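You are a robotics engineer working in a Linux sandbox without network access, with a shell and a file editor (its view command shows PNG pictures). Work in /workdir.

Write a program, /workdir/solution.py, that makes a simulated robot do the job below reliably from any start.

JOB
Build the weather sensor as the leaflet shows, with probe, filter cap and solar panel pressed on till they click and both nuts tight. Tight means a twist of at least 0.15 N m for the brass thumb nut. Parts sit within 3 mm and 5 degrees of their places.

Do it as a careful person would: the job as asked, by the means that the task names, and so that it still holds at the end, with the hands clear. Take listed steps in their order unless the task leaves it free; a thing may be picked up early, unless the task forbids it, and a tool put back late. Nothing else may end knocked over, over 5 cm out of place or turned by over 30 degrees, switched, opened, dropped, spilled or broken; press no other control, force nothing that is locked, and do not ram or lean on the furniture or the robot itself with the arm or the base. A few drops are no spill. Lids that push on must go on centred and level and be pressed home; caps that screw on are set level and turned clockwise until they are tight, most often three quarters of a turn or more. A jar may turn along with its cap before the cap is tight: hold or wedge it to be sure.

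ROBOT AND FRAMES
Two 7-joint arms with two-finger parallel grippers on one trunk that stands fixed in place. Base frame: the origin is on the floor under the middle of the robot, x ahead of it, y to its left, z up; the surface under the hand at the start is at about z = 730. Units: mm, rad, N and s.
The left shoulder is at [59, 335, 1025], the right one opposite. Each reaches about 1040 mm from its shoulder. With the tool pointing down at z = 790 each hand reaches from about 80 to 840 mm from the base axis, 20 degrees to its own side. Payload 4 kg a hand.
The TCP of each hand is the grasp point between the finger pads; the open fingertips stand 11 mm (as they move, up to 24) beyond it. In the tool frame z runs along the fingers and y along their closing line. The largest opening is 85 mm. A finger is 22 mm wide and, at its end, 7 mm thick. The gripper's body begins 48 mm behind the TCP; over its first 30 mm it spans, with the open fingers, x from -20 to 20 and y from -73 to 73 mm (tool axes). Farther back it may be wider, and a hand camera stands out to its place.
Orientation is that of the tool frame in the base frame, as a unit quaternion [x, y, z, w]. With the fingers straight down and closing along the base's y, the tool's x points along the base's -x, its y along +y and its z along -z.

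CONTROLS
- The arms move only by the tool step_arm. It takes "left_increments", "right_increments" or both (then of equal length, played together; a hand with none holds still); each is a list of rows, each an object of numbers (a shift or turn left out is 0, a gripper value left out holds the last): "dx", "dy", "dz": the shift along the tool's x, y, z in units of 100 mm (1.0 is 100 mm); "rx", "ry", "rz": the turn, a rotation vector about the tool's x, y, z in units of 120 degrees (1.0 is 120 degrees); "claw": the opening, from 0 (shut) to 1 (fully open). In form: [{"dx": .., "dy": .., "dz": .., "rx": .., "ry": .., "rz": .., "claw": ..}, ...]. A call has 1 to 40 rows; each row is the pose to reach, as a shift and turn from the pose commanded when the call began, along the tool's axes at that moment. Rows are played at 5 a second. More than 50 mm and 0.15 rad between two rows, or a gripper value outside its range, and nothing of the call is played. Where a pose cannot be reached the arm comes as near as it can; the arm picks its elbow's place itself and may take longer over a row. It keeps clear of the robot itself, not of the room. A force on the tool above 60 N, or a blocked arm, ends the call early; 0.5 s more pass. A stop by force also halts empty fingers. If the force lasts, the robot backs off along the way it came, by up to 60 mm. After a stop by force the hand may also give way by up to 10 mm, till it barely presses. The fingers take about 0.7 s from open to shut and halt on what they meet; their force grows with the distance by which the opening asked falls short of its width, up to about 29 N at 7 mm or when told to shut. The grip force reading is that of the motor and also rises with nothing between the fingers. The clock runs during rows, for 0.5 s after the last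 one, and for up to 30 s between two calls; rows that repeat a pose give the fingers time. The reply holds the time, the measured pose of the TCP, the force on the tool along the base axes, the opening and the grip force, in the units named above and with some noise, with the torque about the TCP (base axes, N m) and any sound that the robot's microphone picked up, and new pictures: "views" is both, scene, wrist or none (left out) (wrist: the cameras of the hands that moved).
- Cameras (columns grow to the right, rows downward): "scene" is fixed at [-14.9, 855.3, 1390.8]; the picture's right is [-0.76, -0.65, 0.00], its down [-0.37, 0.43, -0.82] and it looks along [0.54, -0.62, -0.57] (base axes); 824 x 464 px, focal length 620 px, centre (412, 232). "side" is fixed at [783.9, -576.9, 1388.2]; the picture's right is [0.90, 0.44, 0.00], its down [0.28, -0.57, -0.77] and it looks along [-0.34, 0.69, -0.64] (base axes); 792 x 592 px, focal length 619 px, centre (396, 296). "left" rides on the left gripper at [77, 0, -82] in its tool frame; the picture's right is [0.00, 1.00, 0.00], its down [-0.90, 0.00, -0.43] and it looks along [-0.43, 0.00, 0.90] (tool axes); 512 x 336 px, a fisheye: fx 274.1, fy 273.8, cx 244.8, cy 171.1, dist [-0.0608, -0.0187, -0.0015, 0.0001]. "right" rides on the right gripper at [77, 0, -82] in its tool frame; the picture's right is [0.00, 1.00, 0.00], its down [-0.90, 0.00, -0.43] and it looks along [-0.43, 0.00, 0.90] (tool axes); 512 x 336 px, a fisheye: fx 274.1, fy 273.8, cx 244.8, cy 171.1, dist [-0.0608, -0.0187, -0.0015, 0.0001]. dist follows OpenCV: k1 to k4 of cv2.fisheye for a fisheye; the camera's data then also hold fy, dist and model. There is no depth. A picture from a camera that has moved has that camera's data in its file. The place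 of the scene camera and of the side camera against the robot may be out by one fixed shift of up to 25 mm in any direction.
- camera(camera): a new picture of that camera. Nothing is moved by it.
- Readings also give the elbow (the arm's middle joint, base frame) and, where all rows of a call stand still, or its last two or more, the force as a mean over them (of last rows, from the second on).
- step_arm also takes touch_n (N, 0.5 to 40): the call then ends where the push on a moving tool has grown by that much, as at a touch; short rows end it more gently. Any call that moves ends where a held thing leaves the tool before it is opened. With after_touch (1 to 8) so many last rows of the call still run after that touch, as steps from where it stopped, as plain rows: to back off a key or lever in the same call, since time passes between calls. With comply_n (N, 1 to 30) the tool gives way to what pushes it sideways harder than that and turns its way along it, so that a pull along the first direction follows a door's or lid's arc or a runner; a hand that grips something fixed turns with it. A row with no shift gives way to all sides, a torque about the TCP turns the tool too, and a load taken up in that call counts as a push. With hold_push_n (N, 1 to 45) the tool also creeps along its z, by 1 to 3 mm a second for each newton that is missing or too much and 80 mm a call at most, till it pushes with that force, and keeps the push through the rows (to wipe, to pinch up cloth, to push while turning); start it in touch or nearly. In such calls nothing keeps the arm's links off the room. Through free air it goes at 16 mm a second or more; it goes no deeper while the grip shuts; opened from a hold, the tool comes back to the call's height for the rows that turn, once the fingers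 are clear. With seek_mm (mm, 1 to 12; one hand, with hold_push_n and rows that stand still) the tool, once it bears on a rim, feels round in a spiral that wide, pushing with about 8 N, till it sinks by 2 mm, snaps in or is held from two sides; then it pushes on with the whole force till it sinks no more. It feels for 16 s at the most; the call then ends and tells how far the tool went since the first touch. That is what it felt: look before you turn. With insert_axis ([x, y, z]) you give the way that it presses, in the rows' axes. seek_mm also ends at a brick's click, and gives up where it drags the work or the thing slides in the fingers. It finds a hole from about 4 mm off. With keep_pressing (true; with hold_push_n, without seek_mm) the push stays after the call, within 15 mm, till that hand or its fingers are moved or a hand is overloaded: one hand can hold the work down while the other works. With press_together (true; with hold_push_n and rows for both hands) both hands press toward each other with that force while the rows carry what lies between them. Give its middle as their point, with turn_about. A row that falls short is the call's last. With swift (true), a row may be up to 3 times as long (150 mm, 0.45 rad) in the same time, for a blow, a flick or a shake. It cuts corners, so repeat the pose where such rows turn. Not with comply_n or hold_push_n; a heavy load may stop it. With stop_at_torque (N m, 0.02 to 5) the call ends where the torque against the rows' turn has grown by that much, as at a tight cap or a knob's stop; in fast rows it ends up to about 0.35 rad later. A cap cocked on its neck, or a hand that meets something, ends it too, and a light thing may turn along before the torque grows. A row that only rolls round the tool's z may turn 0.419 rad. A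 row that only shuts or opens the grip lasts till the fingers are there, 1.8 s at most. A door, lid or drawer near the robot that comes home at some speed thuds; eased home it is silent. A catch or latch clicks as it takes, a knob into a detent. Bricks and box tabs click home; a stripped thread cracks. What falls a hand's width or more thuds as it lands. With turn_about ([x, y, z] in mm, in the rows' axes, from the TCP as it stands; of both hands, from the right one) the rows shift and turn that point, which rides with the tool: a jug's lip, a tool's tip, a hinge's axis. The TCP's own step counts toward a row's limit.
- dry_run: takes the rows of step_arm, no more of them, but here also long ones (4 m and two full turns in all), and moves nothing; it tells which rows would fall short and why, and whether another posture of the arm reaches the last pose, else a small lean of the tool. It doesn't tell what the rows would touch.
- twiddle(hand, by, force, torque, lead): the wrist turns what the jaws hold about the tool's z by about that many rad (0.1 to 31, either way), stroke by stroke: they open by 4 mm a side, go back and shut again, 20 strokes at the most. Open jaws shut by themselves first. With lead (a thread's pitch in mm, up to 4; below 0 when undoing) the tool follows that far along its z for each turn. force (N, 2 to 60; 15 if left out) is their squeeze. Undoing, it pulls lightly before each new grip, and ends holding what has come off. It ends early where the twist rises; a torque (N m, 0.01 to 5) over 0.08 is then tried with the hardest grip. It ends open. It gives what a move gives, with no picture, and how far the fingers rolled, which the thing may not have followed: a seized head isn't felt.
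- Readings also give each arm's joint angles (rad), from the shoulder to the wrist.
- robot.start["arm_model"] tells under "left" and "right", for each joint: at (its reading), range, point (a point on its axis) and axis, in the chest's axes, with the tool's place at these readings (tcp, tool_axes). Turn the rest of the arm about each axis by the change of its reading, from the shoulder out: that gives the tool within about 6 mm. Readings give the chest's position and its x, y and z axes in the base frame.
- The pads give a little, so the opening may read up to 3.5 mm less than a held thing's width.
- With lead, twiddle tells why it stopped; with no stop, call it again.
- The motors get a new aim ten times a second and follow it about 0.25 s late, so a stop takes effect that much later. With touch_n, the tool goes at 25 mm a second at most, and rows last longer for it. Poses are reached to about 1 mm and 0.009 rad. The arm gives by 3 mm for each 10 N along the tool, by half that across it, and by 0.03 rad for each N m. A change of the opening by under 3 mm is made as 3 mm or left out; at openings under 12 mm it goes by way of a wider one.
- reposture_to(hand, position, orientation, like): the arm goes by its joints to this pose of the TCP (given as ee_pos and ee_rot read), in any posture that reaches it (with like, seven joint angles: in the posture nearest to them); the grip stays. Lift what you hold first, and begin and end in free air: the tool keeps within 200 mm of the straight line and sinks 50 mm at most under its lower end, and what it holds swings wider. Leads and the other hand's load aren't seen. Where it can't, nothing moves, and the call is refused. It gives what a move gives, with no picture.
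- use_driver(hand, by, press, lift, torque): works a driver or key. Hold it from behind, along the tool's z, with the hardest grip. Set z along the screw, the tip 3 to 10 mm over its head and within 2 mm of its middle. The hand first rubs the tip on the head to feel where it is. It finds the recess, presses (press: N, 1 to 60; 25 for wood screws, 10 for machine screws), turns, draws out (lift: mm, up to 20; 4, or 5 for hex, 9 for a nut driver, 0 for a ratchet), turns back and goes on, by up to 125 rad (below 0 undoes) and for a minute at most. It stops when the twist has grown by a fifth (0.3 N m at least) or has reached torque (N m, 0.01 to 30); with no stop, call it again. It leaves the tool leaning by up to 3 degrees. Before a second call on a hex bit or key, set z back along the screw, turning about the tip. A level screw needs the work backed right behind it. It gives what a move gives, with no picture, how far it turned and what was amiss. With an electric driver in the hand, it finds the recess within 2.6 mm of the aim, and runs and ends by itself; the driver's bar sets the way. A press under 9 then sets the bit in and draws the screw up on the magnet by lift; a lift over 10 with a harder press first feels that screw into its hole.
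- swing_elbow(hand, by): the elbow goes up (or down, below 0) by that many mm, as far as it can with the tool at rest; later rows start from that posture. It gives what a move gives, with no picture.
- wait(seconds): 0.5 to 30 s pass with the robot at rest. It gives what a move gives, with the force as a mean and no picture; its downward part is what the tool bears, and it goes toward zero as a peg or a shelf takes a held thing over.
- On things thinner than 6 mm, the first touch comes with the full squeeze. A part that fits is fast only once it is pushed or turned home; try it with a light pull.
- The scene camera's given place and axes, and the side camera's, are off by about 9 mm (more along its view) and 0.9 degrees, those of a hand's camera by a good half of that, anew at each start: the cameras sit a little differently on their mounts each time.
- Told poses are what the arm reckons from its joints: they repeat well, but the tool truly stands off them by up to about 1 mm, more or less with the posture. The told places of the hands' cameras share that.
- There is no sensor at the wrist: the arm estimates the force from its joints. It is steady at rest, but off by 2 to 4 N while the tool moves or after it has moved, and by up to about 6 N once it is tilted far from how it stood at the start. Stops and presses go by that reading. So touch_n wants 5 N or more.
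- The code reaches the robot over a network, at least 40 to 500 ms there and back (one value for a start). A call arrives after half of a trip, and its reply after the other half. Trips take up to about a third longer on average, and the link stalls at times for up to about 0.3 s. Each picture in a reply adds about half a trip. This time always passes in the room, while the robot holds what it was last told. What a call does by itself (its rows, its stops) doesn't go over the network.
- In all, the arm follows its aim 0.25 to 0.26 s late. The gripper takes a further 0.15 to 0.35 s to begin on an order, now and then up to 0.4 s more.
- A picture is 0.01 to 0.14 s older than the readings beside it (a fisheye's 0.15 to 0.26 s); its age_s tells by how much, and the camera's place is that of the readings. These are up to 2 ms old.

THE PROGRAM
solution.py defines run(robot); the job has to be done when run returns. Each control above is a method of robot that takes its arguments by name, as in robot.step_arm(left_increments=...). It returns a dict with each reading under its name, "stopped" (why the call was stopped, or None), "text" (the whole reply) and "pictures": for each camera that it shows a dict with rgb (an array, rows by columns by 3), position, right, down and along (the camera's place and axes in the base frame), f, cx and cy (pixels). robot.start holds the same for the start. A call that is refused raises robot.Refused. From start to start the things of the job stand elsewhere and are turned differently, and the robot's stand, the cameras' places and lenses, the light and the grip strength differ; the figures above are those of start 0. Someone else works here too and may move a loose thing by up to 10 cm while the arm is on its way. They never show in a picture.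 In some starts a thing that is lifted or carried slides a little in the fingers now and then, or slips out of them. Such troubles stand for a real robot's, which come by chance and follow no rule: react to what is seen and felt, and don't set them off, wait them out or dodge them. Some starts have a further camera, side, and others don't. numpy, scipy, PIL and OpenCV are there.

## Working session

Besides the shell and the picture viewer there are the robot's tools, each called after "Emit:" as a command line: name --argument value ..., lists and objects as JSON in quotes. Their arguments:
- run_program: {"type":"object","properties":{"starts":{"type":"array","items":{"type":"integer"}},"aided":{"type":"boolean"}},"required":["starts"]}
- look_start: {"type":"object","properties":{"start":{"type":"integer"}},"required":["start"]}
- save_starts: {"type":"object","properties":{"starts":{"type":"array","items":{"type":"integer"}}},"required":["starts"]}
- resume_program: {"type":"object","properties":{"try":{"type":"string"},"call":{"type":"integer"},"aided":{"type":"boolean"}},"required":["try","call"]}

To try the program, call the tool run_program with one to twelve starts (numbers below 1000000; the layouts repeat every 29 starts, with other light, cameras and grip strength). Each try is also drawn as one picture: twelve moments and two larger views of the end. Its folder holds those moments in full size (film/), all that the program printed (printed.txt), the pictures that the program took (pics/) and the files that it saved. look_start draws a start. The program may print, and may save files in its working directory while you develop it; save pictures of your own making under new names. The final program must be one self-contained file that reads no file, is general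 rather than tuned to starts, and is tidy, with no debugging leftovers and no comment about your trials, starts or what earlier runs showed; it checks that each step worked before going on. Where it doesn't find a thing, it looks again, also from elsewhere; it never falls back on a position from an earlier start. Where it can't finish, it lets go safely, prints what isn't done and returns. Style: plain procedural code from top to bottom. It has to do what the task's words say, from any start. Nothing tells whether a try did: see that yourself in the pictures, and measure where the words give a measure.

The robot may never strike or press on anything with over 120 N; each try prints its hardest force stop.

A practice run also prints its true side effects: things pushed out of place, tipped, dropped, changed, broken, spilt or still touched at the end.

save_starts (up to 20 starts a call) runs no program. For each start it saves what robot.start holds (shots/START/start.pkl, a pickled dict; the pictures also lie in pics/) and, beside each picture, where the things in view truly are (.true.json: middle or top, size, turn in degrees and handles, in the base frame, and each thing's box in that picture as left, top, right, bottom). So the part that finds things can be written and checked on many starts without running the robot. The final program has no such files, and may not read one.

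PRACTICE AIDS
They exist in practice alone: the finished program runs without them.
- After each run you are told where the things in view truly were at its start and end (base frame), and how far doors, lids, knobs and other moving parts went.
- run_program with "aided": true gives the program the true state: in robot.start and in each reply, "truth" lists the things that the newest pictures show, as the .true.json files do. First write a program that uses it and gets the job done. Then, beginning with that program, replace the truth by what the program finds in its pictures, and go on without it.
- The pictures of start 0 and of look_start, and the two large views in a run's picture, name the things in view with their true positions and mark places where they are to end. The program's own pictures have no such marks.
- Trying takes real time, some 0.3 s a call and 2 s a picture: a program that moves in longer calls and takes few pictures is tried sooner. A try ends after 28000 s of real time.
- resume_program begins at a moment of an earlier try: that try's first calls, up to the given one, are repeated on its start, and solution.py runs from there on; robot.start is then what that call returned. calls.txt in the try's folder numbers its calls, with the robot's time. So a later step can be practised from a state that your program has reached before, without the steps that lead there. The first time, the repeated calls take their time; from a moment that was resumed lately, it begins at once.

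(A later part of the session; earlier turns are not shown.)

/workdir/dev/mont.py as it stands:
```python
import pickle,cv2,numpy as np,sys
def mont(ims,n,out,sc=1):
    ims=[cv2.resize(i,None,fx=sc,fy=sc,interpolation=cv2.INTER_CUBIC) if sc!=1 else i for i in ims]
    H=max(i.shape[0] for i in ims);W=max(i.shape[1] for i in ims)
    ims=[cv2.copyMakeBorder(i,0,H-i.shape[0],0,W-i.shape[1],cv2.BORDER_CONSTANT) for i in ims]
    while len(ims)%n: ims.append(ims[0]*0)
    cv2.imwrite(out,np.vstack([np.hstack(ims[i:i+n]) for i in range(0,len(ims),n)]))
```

```bash
cd /workdir && cat src/50_motion.py src/60_planning.py src/70_looking.py
```

```text
# ---------------------------------------------------------------- the arms

HANDS = {"left": 1, "right": -1}
OTHER = {"left": "right", "right": "left"}
UPPER_ARM, FOREARM, WRIST_TO_TCP = 420.8, 314.4, 309.5
TRAVEL_Z = TABLE_Z + 185


def shoulder(job, hand):
    points = np.array(job["start"]["arm_model"][hand]["point"])
    return np.r_[points[0, :2], points[1, 2]] + job["start"]["chest position"]


def arm_frame(job, hand, at, pointing):
    """With the elbow up: the first six joint angles, and the tool's axes where the seventh is zero."""
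    wrist = at - WRIST_TO_TCP * pointing - shoulder(job, hand)
    span, bearing = norm(wrist), math.atan2(wrist[1], wrist[0])
    bend = math.acos(max(-1, min(1, (span ** 2 - UPPER_ARM ** 2 - FOREARM ** 2) / (2 * UPPER_ARM * FOREARM))))
    dip = math.acos(wrist[2] / span) - math.atan2(FOREARM * math.sin(bend), UPPER_ARM + FOREARM * math.cos(bend))
    forearm = turn("z", math.degrees(bearing)) @ turn("y", math.degrees(dip + bend))
    x, y, z = pointing @ forearm[:3, :3]
    twist, flex = math.atan(y / (x + 1e-12)), math.copysign(math.atan2(math.hypot(x, y), z), x)
    axes = forearm @ turn("z", math.degrees(twist)) @ turn("y", math.degrees(flex)) @ turn("z", 180)
    return [-HANDS[hand] * bearing, dip, 0.0, bend, HANDS[hand] * twist, flex], axes


def posture(job, hand, tool):
    joints, axes = arm_frame(job, hand, tool[:3, 3], tool[:3, 2])
    return np.array(joints + [HANDS[hand] * math.radians(heading(axes.T @ tool))])


def stance(job, hand, at, roll, pointing=-UP):
    """The tool pose at a point with the seventh joint at roll, leaning outward as far as the reach asks."""
    at = np.array(at, float)
    outward = unit((at - shoulder(job, hand)) * [1, 1, 0])
    for lean in np.arange(0, 1.2, 0.01):
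        joints, axes = arm_frame(job, hand, at, unit(pointing + lean * outward))
        if joints[3] >= 0.55:
            break
    return frame(at) @ axes @ turn("z", HANDS[hand] * math.degrees(roll))


def rest_place(job, hand):
    return shoulder(job, hand) + [320, 110 * HANDS[hand], -10]


def strain(job, hand, tool):
    """How awkward a tool pose is for an arm; infinite where it is out of reach or too near the resting hand."""
    _, _, _, bend, twist, flex, roll = posture(job, hand, tool)
    apart = norm((carry(tool, np.outer([0, -150, -310], UP)) - rest_place(job, OTHER[hand]))[:, :2], axis=1).min()
    if not (0.42 < bend < 2.4 and abs(flex) < 1.9 and abs(roll) < 2.6 and apart > 230):
        return math.inf
    return 8 * max(0, 0.7 - bend) + 2 * max(0, abs(roll) - 1.8) + 0.1 * abs(roll) + abs(twist) + 8 * max(0, 0.3 - abs(flex))


def tool_pose(job, hand):
    reply = job["reply"]
    return frame(reply[hand + "_ee_pos"], Rotation.from_quat(reply[hand + "_ee_rot"]).as_matrix())


def play(job, hand, poses, opening=None, **options):
    """Send the tool through poses, one row each, and keep track of the pose that is commanded."""
    rows = []
    for pose in poses:
        step = to_step(inv(job["aim"][hand]) @ pose) / np.repeat([100, math.radians(120)], 3)
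        rows.append(dict(zip(("dx", "dy", "dz", "rx", "ry", "rz"), step.tolist())))
    if opening is not None:
        rows[0]["claw"] = float(np.clip(opening / 85, 0, 1))
    reply = job["reply"] = job["robot"].step_arm(**{hand + "_increments": rows}, **options)
    reached = tool_pose(job, hand)
    off = to_step(inv(poses[-1]) @ reached)
    if reply["stopped"] and "on the row's line" in reply["text"]:
        line = between(job["aim"][hand], poses[-1], 0.1)
        reached = min(line, key=lambda pose: norm(pose[:3, 3] - reached[:3, 3]))
    elif not (reply["stopped"] or norm(off[:3]) > 2.5 or norm(off[3:]) > 0.02 or "out of reach" in reply["text"]):
        reached = poses[-1]
    job["aim"][hand] = reached
    return reply


def between(start, end, pace):
    """Poses along a straight line, the end included, that are no further apart than a row may be."""
    step = to_step(inv(start) @ end)
    count = max(1, math.ceil(norm(step[:3]) / pace), math.ceil(norm(step[3:]) / 0.145))
    return [start @ from_step(step * (i + 1) / count) for i in range(count)]


def move(job, hand, goal, pace=35.0, rest=0, **options):
    """Move in a straight line, by pace mm a row, and stand still for some rows."""
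    pace = max(pace, norm(goal[:3, 3] - job["aim"][hand][:3, 3]) / (39 - rest))
    return play(job, hand, between(job["aim"][hand], goal, pace) + [goal] * rest, **options)


def unhindered(reply):
    if reply["stopped"]:
        raise RuntimeError(f"a move was stopped: {reply['stopped']}")
    return reply


def move_exactly(job, hand, goal):
    """Move to a pose close by, and correct the aim by what the arm misses it."""
    for _ in range(3):
        unhindered(move(job, hand, goal @ inv(tool_pose(job, hand)) @ job["aim"][hand], pace=15, rest=1))
        off = to_step(inv(goal) @ tool_pose(job, hand))
        if norm(off[:2]) < 0.2 and abs(off[5]) < 0.006:
            break


def reposture(job, hand, goal):
    job["reply"] = job["robot"].reposture_to(
        hand=hand, position=goal[:3, 3].tolist(), orientation=Rotation.from_matrix(goal[:3, :3]).as_quat().tolist(),
        like=posture(job, hand, goal).tolist())
    job["aim"][hand] = tool_pose(job, hand) if job["reply"]["stopped"] else goal
    return job["reply"]


def aloft(job, hand, tool):
    """A tool pose raised clear of everything on the table, and drawn in if the reach asks for that."""
    wrist = carry(tool, -WRIST_TO_TCP * UP) - shoulder(job, hand)
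    height = max(wrist[2], TRAVEL_Z + WRIST_TO_TCP - shoulder(job, hand)[2])
    drawn_in = min(1, math.sqrt(720 ** 2 - height ** 2) / norm(wrist[:2]))
    return frame(np.r_[wrist[:2] * drawn_in, height] - wrist) @ tool


def travel(job, hand, goal, **options):
    """Go up, across by the joints, and down to goal."""
    raised = aloft(job, hand, job["aim"][hand])
    if raised[2, 3] > job["aim"][hand][2, 3] + 10:
        unhindered(move(job, hand, raised))
    unhindered(reposture(job, hand, aloft(job, hand, goal)))
    return unhindered(move(job, hand, goal, **options))


def park(job, hand):
    """Take a hand out of the way, unless it is there."""
    if norm(job["aim"][hand][:3, 3] - rest_place(job, hand)) > 10:
        travel(job, hand, stance(job, hand, rest_place(job, hand), 0.8))


# ---------------------------------------------------------------- choosing how to hold a part

ROUND = ("probe", "cap", "spacer", "nut")
HOVER = 55.0
KEYED = ("foot", "probe", "plate", "roof", "panel")
# The width between the fingers when they close along the part's y and along its x, and how low on it they reach.
HOLDS = {"foot": (17.5, 20.7, 12.5), "plate": (61, 45, 14.5), "roof": (34.7, 22.7, 15), "panel": (70, 40, 11),
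         "probe": (16, 16, 15), "cap": (16, 16, 5), "spacer": (12.5, 12.5, 9), "nut": (22.8, 22.8, 7)}


def spread(hold):
    """The opening with which the fingers come down around a part."""
    return min(85, round(hold["width"] + (12 if hold["width"] < 30 else 14)))


@functools.cache
def holds(kind):
    """The ways to hold a part. Grip is the tool's pose in the part's axes; lean is about the closing line."""
    top, found = 2 * SHAPES[kind]["middle"][2], []
    deep = HOLDS[kind][2]
    leans, lows, sideways = (10, 20, 30, 40), (deep,), (0,)
    if kind in ROUND:
        leans = (10, 20, 30, 38, 52, 60, 90) + ((120, 128, 142, 150) if kind in ("nut", "cap") else ())
        lows, sideways = (deep, max(deep + 3, 11), 1.5), (0, -3, 3, -6, 6)
    if kind == "panel":
        leans, lows, sideways = (15, 30, 38, 52, 60, 128, 142), (deep, 3), (0, -8, 8)
    band = np.arange(*{"nut": (4, 14), "probe": (10, 32)}.get(kind, (0, top)), 0.5)
    for lean, low, side in itertools.product((0, *leans, *np.negative(leans)), lows, sideways):
        above = low + 11 * abs(math.sin(math.radians(lean)))
        tip = shift(side, 0, above if abs(lean) <= 90 else top - above) @ turn("y", 180 + lean)
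        on_pad = carry(inv(tip), np.outer(band, UP))
        covered = 0.5 * ((on_pad[:, 2] < 0) & (abs(on_pad[:, 0]) < 11)).sum()
        cost = abs(lean) / 15 + abs(side) / 3 + (low != deep) + max(0, 8 - covered)
        for yaw in range(0, 360, 15 if kind in ROUND else 90) if covered > 2.5 else ():
            width, askew = HOLDS[kind][yaw % 180 != 0], kind == "probe" and yaw % 180 != 0
            found.append(dict(grip=turn("z", yaw) @ tip @ shift(z=-fingertip(width)), width=width, cost=cost + 2 * askew, yaw=yaw,
                              lean=lean, square=lean == 0 and side == 0 and low >= deep))
    return sorted(found, key=lambda hold: hold["cost"])


def scene(job, without=None):
    """The board and all the parts whose places are known."""
    parts = [job["board"], job["foot"]] + job["loose"]
    return [member for part in parts if part is not without for member in members(part)]


def relief(job, without):
    """Maps of the height of all that a hand must keep off, widened by nothing, by a little and by more."""
    board = job["board"]["pose"][:3, 3]
    area = grid(board, (900, 1400), 1.0)
    behind = np.clip(area[..., 0] - board[0] - BOARD_SIZE[0] / 2, 0, 110)
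    heights = (TABLE_Z + 3 * behind * (area[..., 1] > board[1] - 215)).astype(np.float32)
    for part in scene(job, without):
        cells = np.maximum(carry(part["pose"], SHAPES[part["kind"]]["hull"]) - area[0, 0], 12).astype(int)
        window = tuple(slice(low - 12, high + 12) for low, high in zip(cells.min(0)[:2], cells.max(0)))
        heights[window] = np.maximum(heights[window], ground([part], area[window]))
    discs = [cv2.getStructuringElement(cv2.MORPH_ELLIPSE, (size, size)) for size in (3, 7, 17)]
    return area[0, 0], np.dstack([cv2.dilate(heights, disc) for disc in discs])


def crowding(heights, points):
    """How closely the things of a relief stand around the points; infinite where they would touch."""
    corner, maps = heights
    cells = np.clip((points - corner)[:, :2].round().astype(int), 0, np.array(maps.shape[:2]) - 1)
    touches = (maps[cells[:, 0], cells[:, 1]] > points[:, 2:] - 0.1).any(0)
    return math.inf if touches[0] else 3 * touches[1] + 1.5 * touches[2]


def effort(job, heights, hand, hold, pose, rise):
    """The cost of bringing a hand down from rise mm above to hold a part at a pose."""
    tool = pose @ hold["grip"]
    cost = strain(job, hand, tool)
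    if cost < math.inf:
        cost = max(cost, strain(job, hand, shift(z=rise) @ tool)) + crowding(heights, carry(tool, hand_points(spread(hold))))
    return cost


def levelled(part):
    """A round part's pose, spun so that its y axis is level; a spacer's with either end on top."""
    pose, kind = part["pose"], part["kind"]
    if kind in ROUND and abs(pose[2, 2]) < 0.995:
        pose = pose @ turn("z", math.degrees(math.atan2(pose[2, 1], pose[2, 0])))
    ends = [pose, pose @ shift(z=18) @ turn("x", 180)] if kind == "spacer" else [pose]
    return [end for end in ends if kind != "spacer" or end[2, 2] > -0.3]


def free_spots(job, heights, part):
    """Places on the board, in easy reach of the building hand, where a part can be set down and taken again."""
    radius = norm(SHAPES[part["kind"]]["hull"][:, :2], axis=1).max()
    corner, maps = heights
    to_edge = cv2.distanceTransform((abs(maps[..., 0] - BOARD_Z) < 2).astype(np.uint8), cv2.DIST_L2, 5)[::10, ::10]
    to_thing = cv2.distanceTransform((maps[..., 0] < BOARD_Z + 2).astype(np.uint8), cv2.DIST_L2, 5)[::10, ::10]
    places = corner[:2] + 10 * np.dstack(np.indices(to_edge.shape))
    reach = norm(places - shoulder(job, job["builder"])[:2], axis=2)
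    scores = (3 * np.minimum(to_thing, max(60, radius + 12)) - 0.3 * norm(places - middle(part)[:2], axis=2)
              - 3 * np.maximum(0, reach - (630 if part["kind"] == "foot" else 670)))
    scores = np.where(to_edge > max(0.9 * radius, 35), scores + 1000, -1)
    return [places[row, column] for _, row, column in peaks(scores[None], 12, 4) if scores[row, column] > 0]


def handiness(job, kind, pose):
    """The cost of how a part is turned for the next grip: keyed ones by the wrist's roll, lying ones top inward."""
    outward = unit((pose[:3, 3] - shoulder(job, job["builder"])) * [1, 1, 0])
    if pose[2, 2] < 0.5:
        return 5 * (1 + pose[:3, 2] @ outward)
    return 0.5 * (1 - abs(pose[:3, 0] @ outward)) if kind in KEYED else 0


def ways_to_pick(job, heights, part, purpose):
    """The easiest ways to take hold of a part that also allow what is to be done with it."""
    picks = []
    for hold, pose in itertools.product(holds(part["kind"]), levelled(part)):
        fits = {"seat": hold["square"], "stand": abs(hold["lean"]) <= 60, "lie": abs(hold["lean"]) > 45}[purpose]
        tool = pose @ hold["grip"]
        if fits and abs(tool[2, 1]) < 0.22 and tool[2, 2] < -0.45 and len(picks) < 200:
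            for hand in [job["builder"]] if purpose == "seat" else HANDS:
                cost = hold["cost"] + 8 * abs(tool[2, 1]) + effort(job, heights, hand, hold, pose, HOVER)
                picks += [dict(hand=hand, hold=hold, pose=pose, cost=cost)] if cost < math.inf else []
    return sorted(picks, key=lambda pick: pick["cost"])[:60]


def plan(job, part, seat):
    """The best hand, hold and goal for a part: its seat if one grip gets it there, or else a better place to lie."""
    kind, heights = part["kind"], relief(job, part)
    yaws = [turn("z", yaw) for yaw in range(0, 360, 15)]
    standing = [shift(*spot, BOARD_Z) @ yaw for spot in free_spots(job, heights, part) for yaw in yaws[::2]]
    half = SHAPES[kind]["hull"][:, 0].max()
    lying = [pose @ shift(z=half) @ turn("y", 90) @ frame(-SHAPES[kind]["middle"]) for pose in standing]
    for purpose, goals in (("seat", [] if seat is None else [seat @ yaw for yaw in yaws[::12 if kind in KEYED else 1]]),
                           ("stand", standing), ("lie", lying)):
        best = dict(cost=math.inf)
        for pick in ways_to_pick(job, heights, part, purpose):
            hand, hold = pick["hand"], pick["hold"]
            for index, goal in enumerate(goals if pick["cost"] < best["cost"] else []):
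                for spin in (-hold["yaw"], 180 - hold["yaw"]) if purpose == "lie" else (0,):
                    pose = goal @ turn("z", spin)
                    cost = pick["cost"] + effort(job, heights, hand, hold, shift(z=1.5) @ pose, 100 if purpose == "seat" else 50)
                    if cost < best["cost"]:
                        cost += 0.3 * norm(to_step(inv(pick["pose"]) @ pose)[3:])
                        cost += 0 if purpose == "seat" else index // 12 + handiness(job, kind, pose)
                        best = min(best, dict(pick, cost=cost, goal=pose, purpose=purpose), key=lambda way: way["cost"])
        if best["cost"] < math.inf:
            return best
    return None


# ---------------------------------------------------------------- looking around

# Points to look at, from the middle of the board, each with the roll of the wrist.
SURVEY = {"right": [(-150, -330, 2.3), (-150, -130, 2.2), (-40, -220, 1.4), (100, -270, 0.9), (130, -120, 0.1),
                    (110, -340, -0.2)],
          "left": [(-150, 420, 2.3), (-150, 240, 2.3), (-150, 60, 2.2), (20, 220, 1.2), (20, 440, 0.0), (130, 280, 0.0),
                   (130, 60, 0.2)]}


def view_of(job, hand):
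    reply = job["reply"]
    return make_view(hand, reply["pictures"][hand], tool_pose(job, hand), reply[hand + "_opening"])


def look_at(job, hand, point, roll):
    """A view of a point from well above it, with the hand kept in front of what stands behind the board."""
    at = np.r_[min(point[0], job["board"]["pose"][0, 3] + 40), point[1], TRAVEL_Z + 15]
    pointing = unit(np.r_[point[:2], BOARD_Z - 100] - at)
    park(job, OTHER[hand])
    travel(job, hand, stance(job, hand, at, roll, pointing), opening=85, views="wrist")
    return view_of(job, hand)


def survey(job, offset):
    centre = job["board"]["pose"][:3, 3]
    return [look_at(job, hand, centre + [x + offset, y + offset, 0], roll - offset / 100)
            for hand, points in SURVEY.items() for x, y, roll in points]


def whole_area(job):
    return grid(job["board"]["pose"][:3, 3] + [-20, 20, BOARD_Z - TABLE_Z], (480, 1040))


def missing(job, kinds):
    """How many parts of each of these kinds are still needed and have no known place."""
    known = [part["kind"] for part in job["loose"] + job["foot"]["riders"]]
    counts = {kind: [step[0] for step in STEPS].count(kind) - known.count(kind) for kind in kinds}
    return {kind: count for kind, count in counts.items() if count > 0}


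def take_stock(job):
    """Find the board, the foot and the parts, and learn from them how the cameras sit on the hands."""
    job["board"] = find_board(job, [view_of(job, hand) for hand in HANDS])
    for hand in HANDS:
        unhindered(reposture(job, hand, stance(job, hand, rest_place(job, hand), 2.3)))
    views, squares = [], []
    for offset in (0, 40, -20):
        views += survey(job, offset)
        job["board"] = find_board(job, views)
        calibrate(job, views, [job["board"]], (14, 14, 10, 8, 6, 4, 3, 2))
        squares = find(job, views, dict(foot=1, roof=1, plate=3), whole_area(job), [])
        if len(squares) > 2 and squares[0]["kind"] == "foot":
            break
    else:
        raise RuntimeError("the foot was not found")
    calibrate(job, views, squares, (8, 6, 6, 4, 4, 3, 3, 2, 2, 2))
    job["foot"] = dict(squares[0], riders=[])
    hand = job["builder"] = min(HANDS, key=lambda hand: norm(shoulder(job, hand) - middle(job["foot"])))
    park(job, OTHER[hand])
    for roll in (-1.4, 0.1, 1.7):
        travel(job, hand, stance(job, hand, np.r_[middle(job["foot"])[:2], BOARD_Z + 140], roll), rest=1, views="wrist")
        views.append(view_of(job, hand))
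    calibrate(job, views + views[-3:], [job["foot"]] + squares[1:], (5, 4, 3, 3, 2, 2, 2))
    job["board"] = fit(job, views, job["board"], squares, STANDING)
    job["loose"] += find(job, views, missing(job, ("roof", "plate", *SPOTS)), whole_area(job), scene(job))


def search(job, kind, around, views=()):
    """Look for a part near where it was last, from several sides, and then all over the table."""
    hand = min(HANDS, key=lambda hand: norm(shoulder(job, hand) - around))
    views, others = list(views), scene(job, job["foot"] if kind == "foot" else None)
    for rolls, least in (((0.2, 1.7), SURE), ((-1.3,), DOUBTFUL)):
        views += [look_at(job, hand, around, roll) for roll in rolls]
        found = find(job, views, {kind: 1}, grid(np.r_[around[:2], BOARD_Z], 420 if kind in SQUARES else 300), others)
        if found and found[0]["score"] > least:
            return found[0]
    return None


def search_everywhere(job):
    job["surveys"] += 1
    if job["surveys"] > 4:
        raise LookupError("a part was not found")
    views = survey(job, (-20, 40, 15)[job["surveys"] % 3])
    job["loose"] = []
    job["loose"] = find(job, views, missing(job, ("roof", "plate", *SPOTS)), whole_area(job), scene(job))
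```

```bash
cd /workdir && cat src/40_finding.py
```

```text
# ---------------------------------------------------------------- finding the parts

PITCH = 2.0
SQUARES = ("foot", "roof", "plate")
LOOSE = [6, 6, 3, 0.3, 0.3, 0.3]
STANDING = [10, 10, 0.05, 0.0005, 0.0005, 0.3]
SURE, DOUBTFUL = 0.5, 0.3
# The width of the spot of colour that gives a small part away, and the heights over the board to seek it at.
SPOTS = {"panel": (36, (3, 20)), "nut": (20, (1, 11)), "cap": (16, (1, 11)), "probe": (10, (1, 8, 27, 38)),
         "spacer": (12, (1, 11))}


def grid(centre, size, pitch=PITCH):
    spans = [c + np.arange(-s / 2, s / 2, pitch) for c, s in zip(centre[:2], np.broadcast_to(size, 2))]
    return np.dstack(np.meshgrid(*spans, [centre[2]], indexing="ij"))


def ground(parts, points):
    """The height of the highest surface, of the table or of one of the parts, at each point's x and y."""
    flat = points.reshape(-1, 3)[:, :2]
    heights = np.full(len(flat), TABLE_Z)
    for part in parts:
        near = norm(flat - middle(part)[:2], axis=1) < SHAPES[part["kind"]]["radius"] + 5
        planes = moved_planes(part["pose"], SHAPES[part["kind"]]["planes"]) + [0, 0, 1e-9, 0]
        crossing = (planes[..., 3:] - planes[..., :2] @ flat[near].T) / planes[..., 2:3]
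        top = np.where(planes[..., 2:3] > 0, crossing, np.inf).min(1)
        bottom = np.where(planes[..., 2:3] < 0, crossing, -np.inf).max(1)
        heights[near] = np.maximum(heights[near], np.where(top > bottom, top, 0).max(0))
    return heights.reshape(points.shape[:-1])


def clearance(parts, points):
    """How far each point is from the nearest of the parts; the board doesn't count."""
    gaps = np.full(len(points), 40.0)
    for part in parts:
        form = SHAPES[part["kind"]]
        near = (norm(points - middle(part), axis=1) < form["radius"] + 40) & (part["kind"] != "board")
        gaps[near] = np.minimum(gaps[near], outside(moved_planes(part["pose"], form["planes"]), points[near]))
    return gaps


def colours_at(view, pixels):
    return read(view["colours"], pixels)


def edges_at(view, pixels):
    """Cosine and sine of twice an edge's direction, scaled by how clear the edge is."""
    by_x, by_y = np.gradient(read(view["soft"], pixels), axis=(0, 1))
    faint = 7 * norm(np.gradient(pixels, axis=0), axis=2, keepdims=True)
    strength = (by_x ** 2 + by_y ** 2).sum(2, keepdims=True)
    return np.dstack([(by_y ** 2 - by_x ** 2).sum(2), -2 * (by_x * by_y).sum(2)]) / (strength + faint ** 2)


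def overhead(job, views, area, parts, reader):
    """Blend what reader takes from each view into a map of a level area; near views count most."""
    coarse = area[2::5, 2::5]
    total, weights = 0, 0.02
    for view in views:
        seen = in_sight(job, view, coarse.reshape(-1, 3), parts).reshape(coarse.shape[:2])
        seen = cv2.resize(cv2.erode(seen.astype(np.float32), None), area.shape[1::-1])
        local = carry(inv(camera(job, view)), area).astype(np.float32)
        weight = (seen * (250 / norm(local, axis=2)) ** 4)[..., None]
        total, weights = total + weight * reader(view, project(view, local)), weights + weight
    return total / weights


def peaks(scores, apart, count):
    """Indices (layer, row, column) of the highest scores that lie some mm apart."""
    best = scores.max(0)
    rows, columns = np.indices(best.shape)
    for _ in range(count):
        row, column = np.unravel_index(best.argmax(), best.shape)
        yield scores[:, row, column].argmax(), row, column
        best = np.where(np.hypot(rows - row, columns - column) * PITCH < apart, -1, best)


def find_board(job, views):
    area = grid((650, 50, BOARD_Z), (900, 1700))
    blue = overhead(job, views, area, [], colours_at)[..., COLOURS.index("blue")]
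    scores = cv2.blur(np.minimum(blue, 0.3), (BOARD_SIZE[::-1] / PITCH).astype(int))
    _, row, column = next(peaks(cv2.GaussianBlur(scores, (0, 0), 4)[None], 0, 1))
    return dict(kind="board", pose=shift(*area[row, column, :2], TABLE_Z))


def nearest_views(job, views, point, others, count=4):
    around = point + 8 * np.vstack([np.eye(3), -np.eye(3)[:2]])
    showing = [view for view in views if in_sight(job, view, around, others).mean() > 0.5]
    return sorted(showing, key=lambda view: norm(camera(job, view)[:3, 3] - point))[:count]


def square_guesses(job, views, kind, area, others):
    """Groups of poses, one group for each place where the pictures show the outline of a square part."""
    edge_map = cv2.GaussianBlur(overhead(job, views, area + UP, others, edges_at), (0, 0), 1.5)
    outline = SHAPES[kind]["edges"][SHAPES[kind]["edges"][:, 2] == 0]
    yaws, scores = range(0, 90, 5), []
    for yaw in yaws:
        cells = (carry(turn("z", yaw), outline[:, :3]) / PITCH).round().astype(int) + 45
        x, y, _ = carry(turn("z", yaw), outline[:, 3:]).T
        kernels = np.zeros((2, 91, 91))
        kernels[:, cells[:, 0], cells[:, 1]] = x * x - y * y, 2 * x * y
        scores.append(sum(cv2.filter2D(edge_map[..., i], -1, kernels[i], borderType=0) for i in (0, 1)))
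    for layer, row, column in peaks(np.array(scores), 50, 7):
        yield [frame(area[row, column]) @ turn("z", yaws[layer] + quarter) for quarter in (0, 90)]


@functools.cache
def attitudes(kind):
    """The ways that a small part may stand, lean or lie."""
    spins = (0, 90) if kind in ("probe", "panel") else (0,)
    tilts = {"panel": (0, 25, 50, 90, 180), "probe": (0, 70, 90, 110), "spacer": (0, 30, 60, 90),
             "cap": (0, 30, 60, 90, 120, 180), "nut": (0, 25, 50, 90, 130, 155, 180)}[kind]
    step = 10 if kind == "panel" else 20
    return [[turn("z", yaw) @ turn("y", tilt) @ turn("z", spin) @ frame(-SHAPES[kind]["middle"])
             for yaw in range(0, 360 if tilt % 180 else spins[-1] + 1, step) for spin in spins] for tilt in tilts]


def resting_guesses(job, views, kind, at, others):
    """The poses, resting on what lies near a spot, in which a small part's edges best match the pictures'."""
    form = SHAPES[kind]
    area = grid(at, 160, 1.0)
    heights = cv2.erode(ground(others, area).astype(np.float32), None, iterations=2)
    blur = max(1.0, form["radius"] / 18)
    maps = [cv2.GaussianBlur(edges_at(view, project(view, carry(inv(camera(job, view)), area))), (0, 0), blur)
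            for view in views]
    places = grid(at, 44 if kind in ("probe", "panel") else 20, 2 * blur).reshape(-1, 3)
    guesses = []
    for turns in attitudes(kind):
        tried = []
        for pose in turns:
            hull = carry(pose, form["hull"][::3])
            under = read(heights, (places[:, None] + hull - area[0, 0])[..., 1::-1]) - hull[:, 2]
            places[:, 2] = under.max(1)
            matches, count = 0, 20
            for view, edge_map in zip(views, maps):
                eye = camera(job, view)[:3, 3]
                edges = visible_edges(job, view, dict(kind=kind, pose=frame(at) @ pose), [])[::2]
                if len(edges):
                    rays = places[:, None] + carry(pose, edges[:, :3]) - eye
                    cells = eye + rays * (at[2] - eye[2]) / rays[..., 2:] - area[0, 0]
                    along = edges[:, 3:] @ pose[:3, :3].T
                    x, y, _ = unit(along - along[:, 2:] * (at - eye) / (at - eye)[2]).T
                    matches += (read(edge_map, cells[..., 1::-1]) * np.c_[x * x - y * y, 2 * x * y]).sum((1, 2))
                    count += len(edges)
            tried.append((np.max(matches) / count, frame(places[np.argmax(matches)]) @ pose))
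        guesses += sorted(tried, key=lambda guess: -guess[0])[:2]
    return [pose for _, pose in sorted(guesses, key=lambda guess: -guess[0])[:5]]


def spot_guesses(job, views, kind, area, others):
    """Groups of poses, one group for each spot that has the size and the colour of a small part."""
    width, heights = SPOTS[kind]
    bare_board = cv2.erode((abs(ground(others, area) - BOARD_Z) < 1).astype(np.float32), None, iterations=4)
    scores = []
    for height in heights:
        dark, blue, brass = overhead(job, views, area + height * UP, others, colours_at).transpose(2, 0, 1)
        patch = brass if kind in ("nut", "cap") else np.maximum(dark, bare_board * (1 + dark - blue - brass) / 2)
        if kind == "probe" and height < 5:
            patch = blue
        inner, outer = (cv2.GaussianBlur(patch ** 2, (0, 0), width * share / PITCH) for share in (0.25, 0.9))
        scores.append(inner - 1.2 * outer)
    for layer, row, column in peaks(np.array(scores), width + 4, 5 + 180 // width):
        at = area[row, column] + heights[layer] * UP
        near = nearest_views(job, views, at, others, 3)
        if near and scores[layer][row, column] > 0.06 and clearance(others, at[None])[0] > 3:
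            yield resting_guesses(job, near, kind, at, others)


def hue(job, views, part, others):
    """The share of a part's surface that has its colour, in the view where it glints least."""
    skin = SHAPES[part["kind"]]["skin"]
    if skin is None:
        return 1.0
    points, shares = carry(part["pose"], skin[:, :3]), []
    for view in views:
        colours = colours_at(view, project(view, carry(inv(camera(job, view)), points))[None])[0]
        seen = colours[np.arange(len(skin)), skin[:, 3].astype(int)][in_sight(job, view, points, others)]
        shares.append(seen.sum() / max(len(seen), len(skin) / 2))
    return max(shares, default=0.0)


def score(job, views, part, others):
    faint = 1.2 if part["kind"] in ("probe", "panel") else 1
    return faint * support(job, views, part, others) * ramp(hue(job, views, part, others), 0.2, 0.7)


def settle(job, views, part, others):
    """Fit a part freely; if it seems to stand flat, fit it so. The result has a score."""
    part = fit(job, views, part, others, LOOSE, (6, 4, 3, 2, 2) if part["kind"] in SQUARES else (3, 3, 2, 2, 1.5))
    hull = carry(part["pose"], SHAPES[part["kind"]]["hull"])
    gaps = hull[:, 2] - ground(others, hull)
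    footprint = cv2.convexHull(hull[gaps < max(2.5, gaps.min() + 0.1), :2].astype(np.float32))
    at_rest = cv2.pointPolygonTest(footprint, middle(part)[:2], True) > -2 and hull[:, 2].min() > TABLE_Z - 3
    part["score"] = score(job, views, part, others) * (1 if at_rest or part["kind"] in SQUARES else 0.75)
    over = turn("x", 0 if part["pose"][2, 2] > 0 else 180)
    centre = SHAPES[part["kind"]]["middle"]
    level = min((TABLE_Z, BOARD_Z), key=lambda z: abs(z + centre[2] - middle(part)[2]))
    if abs(part["pose"][2, 2]) > 0.93 and abs(level + centre[2] - middle(part)[2]) < 5:
        flat = shift(*middle(part)[:2], level + centre[2]) @ turn("z", heading(part["pose"])) @ over @ frame(-centre)
        flat = dict(part, pose=flat)
        flat = fit(job, views, flat, others, STANDING, (3, 2, 1.5))
        flat["score"] = 1.1 * score(job, views, flat, others)
        part = max(part, flat, key=lambda fitted: fitted["score"])
    return part


def find(job, views, wanted, area, others):
    """Parts of the wanted kinds and counts, as far as the views show them in an area."""
    found = []
    for kind, count in wanted.items():
        known = others + found
        best = []
        for poses in (square_guesses if kind in SQUARES else spot_guesses)(job, views, kind, area, known):
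            near = nearest_views(job, views, poses[0][:3, 3] + 12 * UP, known)
            part = max((settle(job, near, dict(kind=kind, pose=pose), known) for pose in poses), key=lambda p: p["score"])
            best = sorted(best + [part], key=lambda p: -p["score"])
            best = [p for i, p in enumerate(best) if clearance(known + best[:i], middle(p)[None])[0] > 3]
            if sum(p["score"] > SURE for p in best) >= count:
                break
        found += [part for part in best[:count] if part["score"] > DOUBTFUL]
    return found
```

```bash
cd /workdir && sed -f dev/short.sed runs/008_start4/log.txt | cut -c1-330 | tail -n 120 | grep -v "^ *[~^]" 
```

```text
 grip 0.69 [ 0.01 0.04 -0.07 -0.02 0.01 -0.04] n59
 entered 30.2 of 36.00000000000004
 ! 197 step_arm t435.2 STOP r9 touch F [0.6, -0.3, 1.9] T [-0.1, 0.05, 0.14] op 60.8
 down 1.7
 foot 0.43 [-0.06 -0.16 0.01 -0. 0.01 -1. ] n60
 placed 0.79 [0.22 0.26 1.45 0.11 0.13 0.94] n61
STEP 9 spacer call 199 t 438.2 real 679
 PLAN spacer [524. 36. 750.] left seat lean 0 cost 5.0
 inspect spacer score 0.80 moved [ 0.1 -0.3 0. 0. 0. 0. ] n62
 grasp 12.3 [ 0.03 0.3 0.18 -0.17 -0.19 0.11]
 grip 0.78 [-0. 0.28 0. -0.07 -0.35 0. ] n63
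 foot 0.63 [-0.18 -0.42 0.05 -0.01 -0. 0.08] n64
 grip 0.68 [ 0.06 -0.08 -0.01 -0.03 -0.08 -0. ] n65
 foot 0.55 [ 0.22 -0.11 0.02 0. -0.01 0.05] n66
 entered 28.1 of 34.0
 ! 213 step_arm t463.8 STOP r8 touch F [1.2, -1.2, 2.2] T [0.03, 0.13, 0.28] op 12.3
 down 0.6
 foot 0.57 [ 0.1 -0.07 0.01 0.01 -0.01 -0.02] n67
 placed 0.55 [ 0.14 -0.14 1.26 -0.01 0.31 0. ] n68
STEP 10 spacer call 215 t 466.7 real 725
 PLAN spacer [527. -75. 750.] left seat lean 0 cost 4.8
 inspect spacer score 0.67 moved [-0.8 -0.5 -0. 0. -0. 0. ] n69
 grasp 12.3 [ 0.09 -0.5 0.28 0.02 0.16 0.14]
 grip 0.52 [-0.52 0.21 -0.01 0.01 0.02 0. ] n70
 foot 0.72 [ 0.04 0.43 -0.04 0. 0. 0.05] n71
 grip 0.49 [-0. 0.08 -0.01 0.01 -0.04 0. ] n72
 foot 0.69 [-0.15 -0.04 -0.1 0. 0. -0.02] n73
 entered 27.9 of 34.0
 ! 229 step_arm t491.5 STOP r8 touch F [0.6, 0.3, 2.7] T [-0.12, 0.01, 0.23] op 12.3
 down 1.5
 foot 0.69 [ 0.42 -0.14 -0.1 -0. -0. -0.08] n74
 placed 0.56 [ 0.26 -0.23 0.17 0.04 -0.13 -0. ] n75
STEP 11 roof call 231 t 494.5 real 764
 PLAN roof [700. 28. 753.] left seat lean 0 cost 2.7
 inspect roof score 0.73 moved [ 0.4 -0.8 0.1 0. 0. -0.2] n76
 grasp 35.5 [ 0.05 -0.31 -0.36 0.01 -0.12 -0.15]
 grip 0.22 [ 0.57 -0.39 0. 0.11 0.5 0.2 ] n77
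 foot 0.68 [ 0.05 0.35 -0.02 -0.01 -0. -0.29] n78
 grip 0.26 [ 0.21 -0.05 0.02 0.16 -0.2 0.09] n79
 entered 11.2 of 16.000000000000046
 ! 247 step_arm t527.6 STOP r3 touch F [1.1, -2.3, -1.5] T [-0.28, 0.22, 0.19] op 35.5
 down 8.5
 ! 248 step_arm t540.3 STOP went [0.5, -1.8, 0.4] | r15 sank F [2.4, 1.4, 1.6] T [-0.1, 0.29, 0.03] op 35.5
 sought 8.7
 foot 0.60 [0.87 0.32 0. 0. 0. 0.46] n80
 placed 0.68 [2.06 0.33 1.88 0.58 0.23 0.13] n81
STEP 12 nut call 250 t 543.3 real 910
 PLAN nut [ 488. -103. 748.] left seat lean 0 cost 1.7
 inspect nut score 0.70 moved [-0.9 -0.4 0. 0. -0. -5.3] n82
 grasp 22.8 [ 0.02 -0.19 0.08 -0. -0.16 -0.13]
 grip 0.59 [-0.02 0.24 -0.01 -0. -0.18 0. ] n83
 foot 0.55 [-0.15 0.06 0.02 -0. -0. -0.15] n84
 grip 0.64 [ 0.08 -0.06 -0.03 -0.01 -0.44 -0. ] n85
 foot 0.44 [-0.06 0.04 0.01 0. 0.02 -0.11] n86
 entered 8.0 of 14.0
 ! 265 step_arm t567.2 STOP r3 touch F [0.9, -2.1, 0.3] T [0.03, 0.15, 0.17] op 22.8
 down 8.0
 ! 266 twiddle t627.8 fingers rolled: 14.661 | strokes: 6 F [1.5, 0.0, 2.0] T [-0.16, 0.16, 0.05] op 34.4
 twiddled 7.0
 ! 267 twiddle t698.4 fingers rolled: 15.708 | strokes: 6 F [1.5, -0.5, 0.8] T [-0.04, 0.16, 0.05] op 34.4
 twiddled 6.7
 ! 268 twiddle t737.6 STOP fingers rolled: 3.351 | strokes: 3 | stopped: the grip shut on nothing F [0.8, -0.1, 1.9] T [-0.1, 0.23, 0.0] op 0.0
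 twiddled 10.0
 foot 0.52 [ 0.6 -0.18 -0.03 0.01 0. -0.44] n87
 placed 0.48 [-0.35 -0.83 -0.58 0.21 0.24 -0. ] n88
STEP 13 nut call 270 t 740.7 real 1497
 PLAN nut [ 447. -105. 737.] right stand lean 0 cost 4.1
 inspect nut score 0.79 moved [0. 0.4 0. 0. 0. 0. ] n89
 grasp 22.4 [ 0.7 -0.06 -0.04 0.02 -0.23 0.06]
 PLAN nut [ 502. -104. 748.] left seat lean 0 cost 1.7
 inspect nut score 0.68 moved [-0.2 -0.2 0. 0. -0. 2.5] n90
 grasp 22.8 [-0.23 -0.17 0.39 0.02 -0.16 -0.11]
 grip 0.76 [ 0.59 0.24 -0.04 -0.01 -0.82 0. ] n91
 foot 0.51 [ 0.42 0.36 -0.04 0.01 0.02 0.13] n92
 grip 0.76 [ 0.2 0.02 -0.03 0. -0.56 0. ] n93
 foot 0.52 [-0.37 0.13 -0.02 0.02 0.01 -0.06] n94
 ! 300 step_arm t795.4 STOP r5 touch F [0.6, 0.1, 1.3] T [-0.09, 0.08, 0.15] op 22.8
 entered 14.7 of 14.0
 ! 301 twiddle t816.9 STOP heard: thud | fingers rolled: 2.443 | strokes: 2 | stopped: the grip shut on nothing F [2.7, 0.2, 1.5] T [-0.16, 0.43, 0.08] op 0.0
 twiddled 11.9
 foot 0.57 [ 0.18 -0.57 0.04 0.03 0. -0.03] n95
 placed 0.11 [-0.59 -0.01 -2.19 0. -0.16 -0. ] n96
STEP 14 panel call 303 t 820.0 real 1626
 PLAN panel [ 742. -146. 752.] right stand lean 15 cost 1.2
 inspect panel score 0.50 moved [ 0.4 0.6 -0. -0. -0. -1.5] n97
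 grasp 40.5 [ 0.19 0.06 0.22 -0.14 -0.13 0.07]
 ! 314 step_arm t842.7 STOP r8 touch F [-1.1, 2.6, 2.2] T [-0.36, -0.08, 0.01] op 40.5
 PLAN panel [622. -34. 752.] left seat lean 0 cost 0.4
 inspect panel score 0.00 moved [-0.5 0.4 -0. -0. -0. -0.6] n98
 PLAN panel [622. -35. 752.] left seat lean 0 cost 0.4
 inspect panel score 0.00 moved [-0.3 0.5 -0. -0. -0. -0.2] n99
 PLAN panel [621. -35. 752.] left seat lean 0 cost 0.4
 inspect panel score 0.00 moved [-0.4 0.1 -0. 0. -0. -0.4] n100
 PLAN panel [621. -35. 752.] left seat lean 0 cost 0.4
 inspect panel score 0.00 moved [-0.1 -0.6 -0. -0. -0. 0. ] n101
 PLAN panel [621. -35. 752.] left seat lean 0 cost 0.4
 inspect panel score 0.00 moved [ 0.1 -0.1 -0. 0. -0. -0. ] n102
 PLAN panel [621. -35. 752.] left seat lean 0 cost 0.4
 inspect panel score 0.00 moved [-0.5 -0.2 -0. 0. -0. -0.2] n103
 PLAN panel [622. -35. 752.] left seat lean 0 cost 0.4
 inspect panel score 0.00 moved [-0. 0.2 -0. 0. -0. -0. ] n104
 PLAN panel [621. -35. 752.] left seat lean 0 cost 0.4
 inspect panel score 0.00 moved [-0.1 -0.2 -0. -0. -0. -0.1] n105
 PLAN panel [621. -35. 752.] left seat lean 0 cost 0.4
 inspect panel score 0.00 moved [-0.1 0.1 -0. 0. -0. -0.2] n106
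Traceback (most recent call last):
 File "solution.py", line 1238, in run
 else:_run(robot)
 File "solution.py", line 1188, in run
 install(job, kind, seat)
 File "solution.py", line 1230, in install
 say('STEP',k,kind,'call',DEV['calls'],'t',job['reply']['time'],'real %.0f'%(time.time()-DEV['t0']));return _in(job,kind,seat)
 File "solution.py", line 1176, in install
 raise RuntimeError("too many tries")
RuntimeError: too many tries

END riders 14 t 1094.5 real 1993
```

```bash
cd /workdir && cat dev/show.py dev/off.py; python dev/show.py 008_start4 77 79 81 85 88 93; ls runs/008_start4 | head -30; sed -n 262,272p runs/008_start4/calls.txt | cut -c1-400
```

```text
exec(open('/workdir/dev/off.py').read())
run=glob.glob('runs/'+sys.argv[1])[0];ims=[];size=450
for a in sys.argv[2:]:
    if a[0]=='s':size=int(a[1:]);continue
    if a[0]=='v':ims.append(getview(run,int(a[1:]))['lens']['rgb'][:,:,::-1]);continue
    d=getnote(run,int(a.rstrip('r')))
    ims+=[draw(d,v,d['parts'],d['others']+d['parts'],size=size,dots=a[-1]!='r') for v in d['views']]
mont(ims,max(1,min(len(ims),1850//max(i.shape[1] for i in ims))),'tmp/a.png')
import os;os.environ['OPENBLAS_NUM_THREADS']='1'
import glob,pickle,time,sys
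exec(''.join(open(f).read() for f in sorted(glob.glob('/workdir/src/*.py'))))
cv2.setNumThreads(1)
sys.path.insert(0,'/workdir/dev')
from mont import mont
np.set_printoptions(suppress=True,linewidth=200)
KIND={'shield foot':'foot','louvre plate':'plate','shield roof':'roof','humidity probe':'probe','filter cap':'cap','louvre spacer':'spacer','brass thumb nut':'nut','solar panel':'panel'}
def load(run):
    L=pickle.load(open(run+'/log.pkl','rb'));st=L[0][2]
    job=dict(mount={},reply=st)
    for h in HANDS:
        c=st['pictures'][h];U,_,V=np.linalg.svd(np.c_[c['right'],c['down'],c['along']])
        job['mount'][h]=inv(tool_pose(job,h))@frame(c['position'],U@V)
    views=[dict(make_view(h,r['pictures'][h],tool_pose(dict(reply=m),h),m[h+'_opening']),tag=tag) for tag,h,r,m in L[1:] if tag!='hand']
    return job,views,st
def true_parts(st):
    return [dict(kind=KIND[t['name']],pose=shift(*t['centre'][:2],BOARD_Z if t['foot_top_z'][0]>735 else TABLE_Z)@turn('z',t['yaw'])) for t in st['truth'] if t['tilt']==0]
def draw(job,view,parts,others=None,size=None,pad=12,sc=2,dots=True):
    U=[]
    for p in parts:
        e=visible_edges(job,view,p,[o for o in (parts if others is None else others) if o is not p])
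        U.append(project(view,carry(inv(camera(job,view))@p['pose'],e[:,:3])))
    U=np.vstack(U);x0=y0=0;im=view['lens']['rgb'][:,:,::-1]
    if size and len(U):
        c=(U.min(0)+U.max(0))/2;r=np.ptp(U,axis=0).max()/2+pad
        x0,y0=np.maximum(c-r,0).astype(int);x1,y1=(c+r).astype(int);im=im[y0:y1,x0:x1];sc=size/(2*r+1)
    im=cv2.resize(np.ascontiguousarray(im),None,fx=sc,fy=sc,interpolation=cv2.INTER_CUBIC)
    for p in U if dots else (): cv2.circle(im,tuple((((p-[x0,y0]+.5)*sc-.5)*16).astype(int)),14,(0,0,255),-1,cv2.LINE_AA,4)
    return im
def loadc(run):
    job,views,st=load(run);c=pickle.load(open(run+'/cal.pkl','rb'));job.update(c);return job,views,st
def crop(job,v,at,r,size=110,im=None):
    L=carry(inv(camera(job,v)),np.array(at,float));u=project(v,L);s=size/(2*r*274/norm(L))
    M=np.array([[s,0,size/2-s*u[0]],[0,s,size/2-s*u[1]]])
    return cv2.warpAffine(np.ascontiguousarray(v['lens']['rgb'][:,:,::-1]) if im is None else im,M,(size,size),flags=cv2.INTER_CUBIC)
def getview(run,i):
    h,p,t,o=pickle.load(open('%s/v%03d.pkl'%(run,i),'rb'));return dict(make_view(h,p,t,o),id=i)
def getnote(run,n):
    d=pickle.load(open('%s/n%03d.pkl'%(run,n),'rb'));d['views']=[dict(getview(run,v['id']),load=v['load']) for v in d['views']];return d
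def getjob(run,k): return pickle.load(open('%s/job%02d.pkl'%(run,k),'rb'))[1]
calls.txt
film
film.png
job00.pkl
job01.pkl
job02.pkl
job03.pkl
job04.pkl
job05.pkl
job06.pkl
job07.pkl
job08.pkl
job09.pkl
job10.pkl
job11.pkl
job12.pkl
job13.pkl
job14.pkl
log.txt
n001.pkl
n002.pkl
n003.pkl
n004.pkl
n005.pkl
n006.pkl
n007.pkl
n008.pkl
n009.pkl
n010.pkl
n011.pkl
262 563.3 s step_arm
263 564.3 s step_arm
264 566.1 s step_arm
265 567.2 s step_arm
266 627.8 s twiddle
267 698.4 s twiddle
268 737.6 s twiddle
269 739.2 s step_arm
270 740.7 s step_arm
271 745.2 s reposture_to
272 746.0 s step_arm
```

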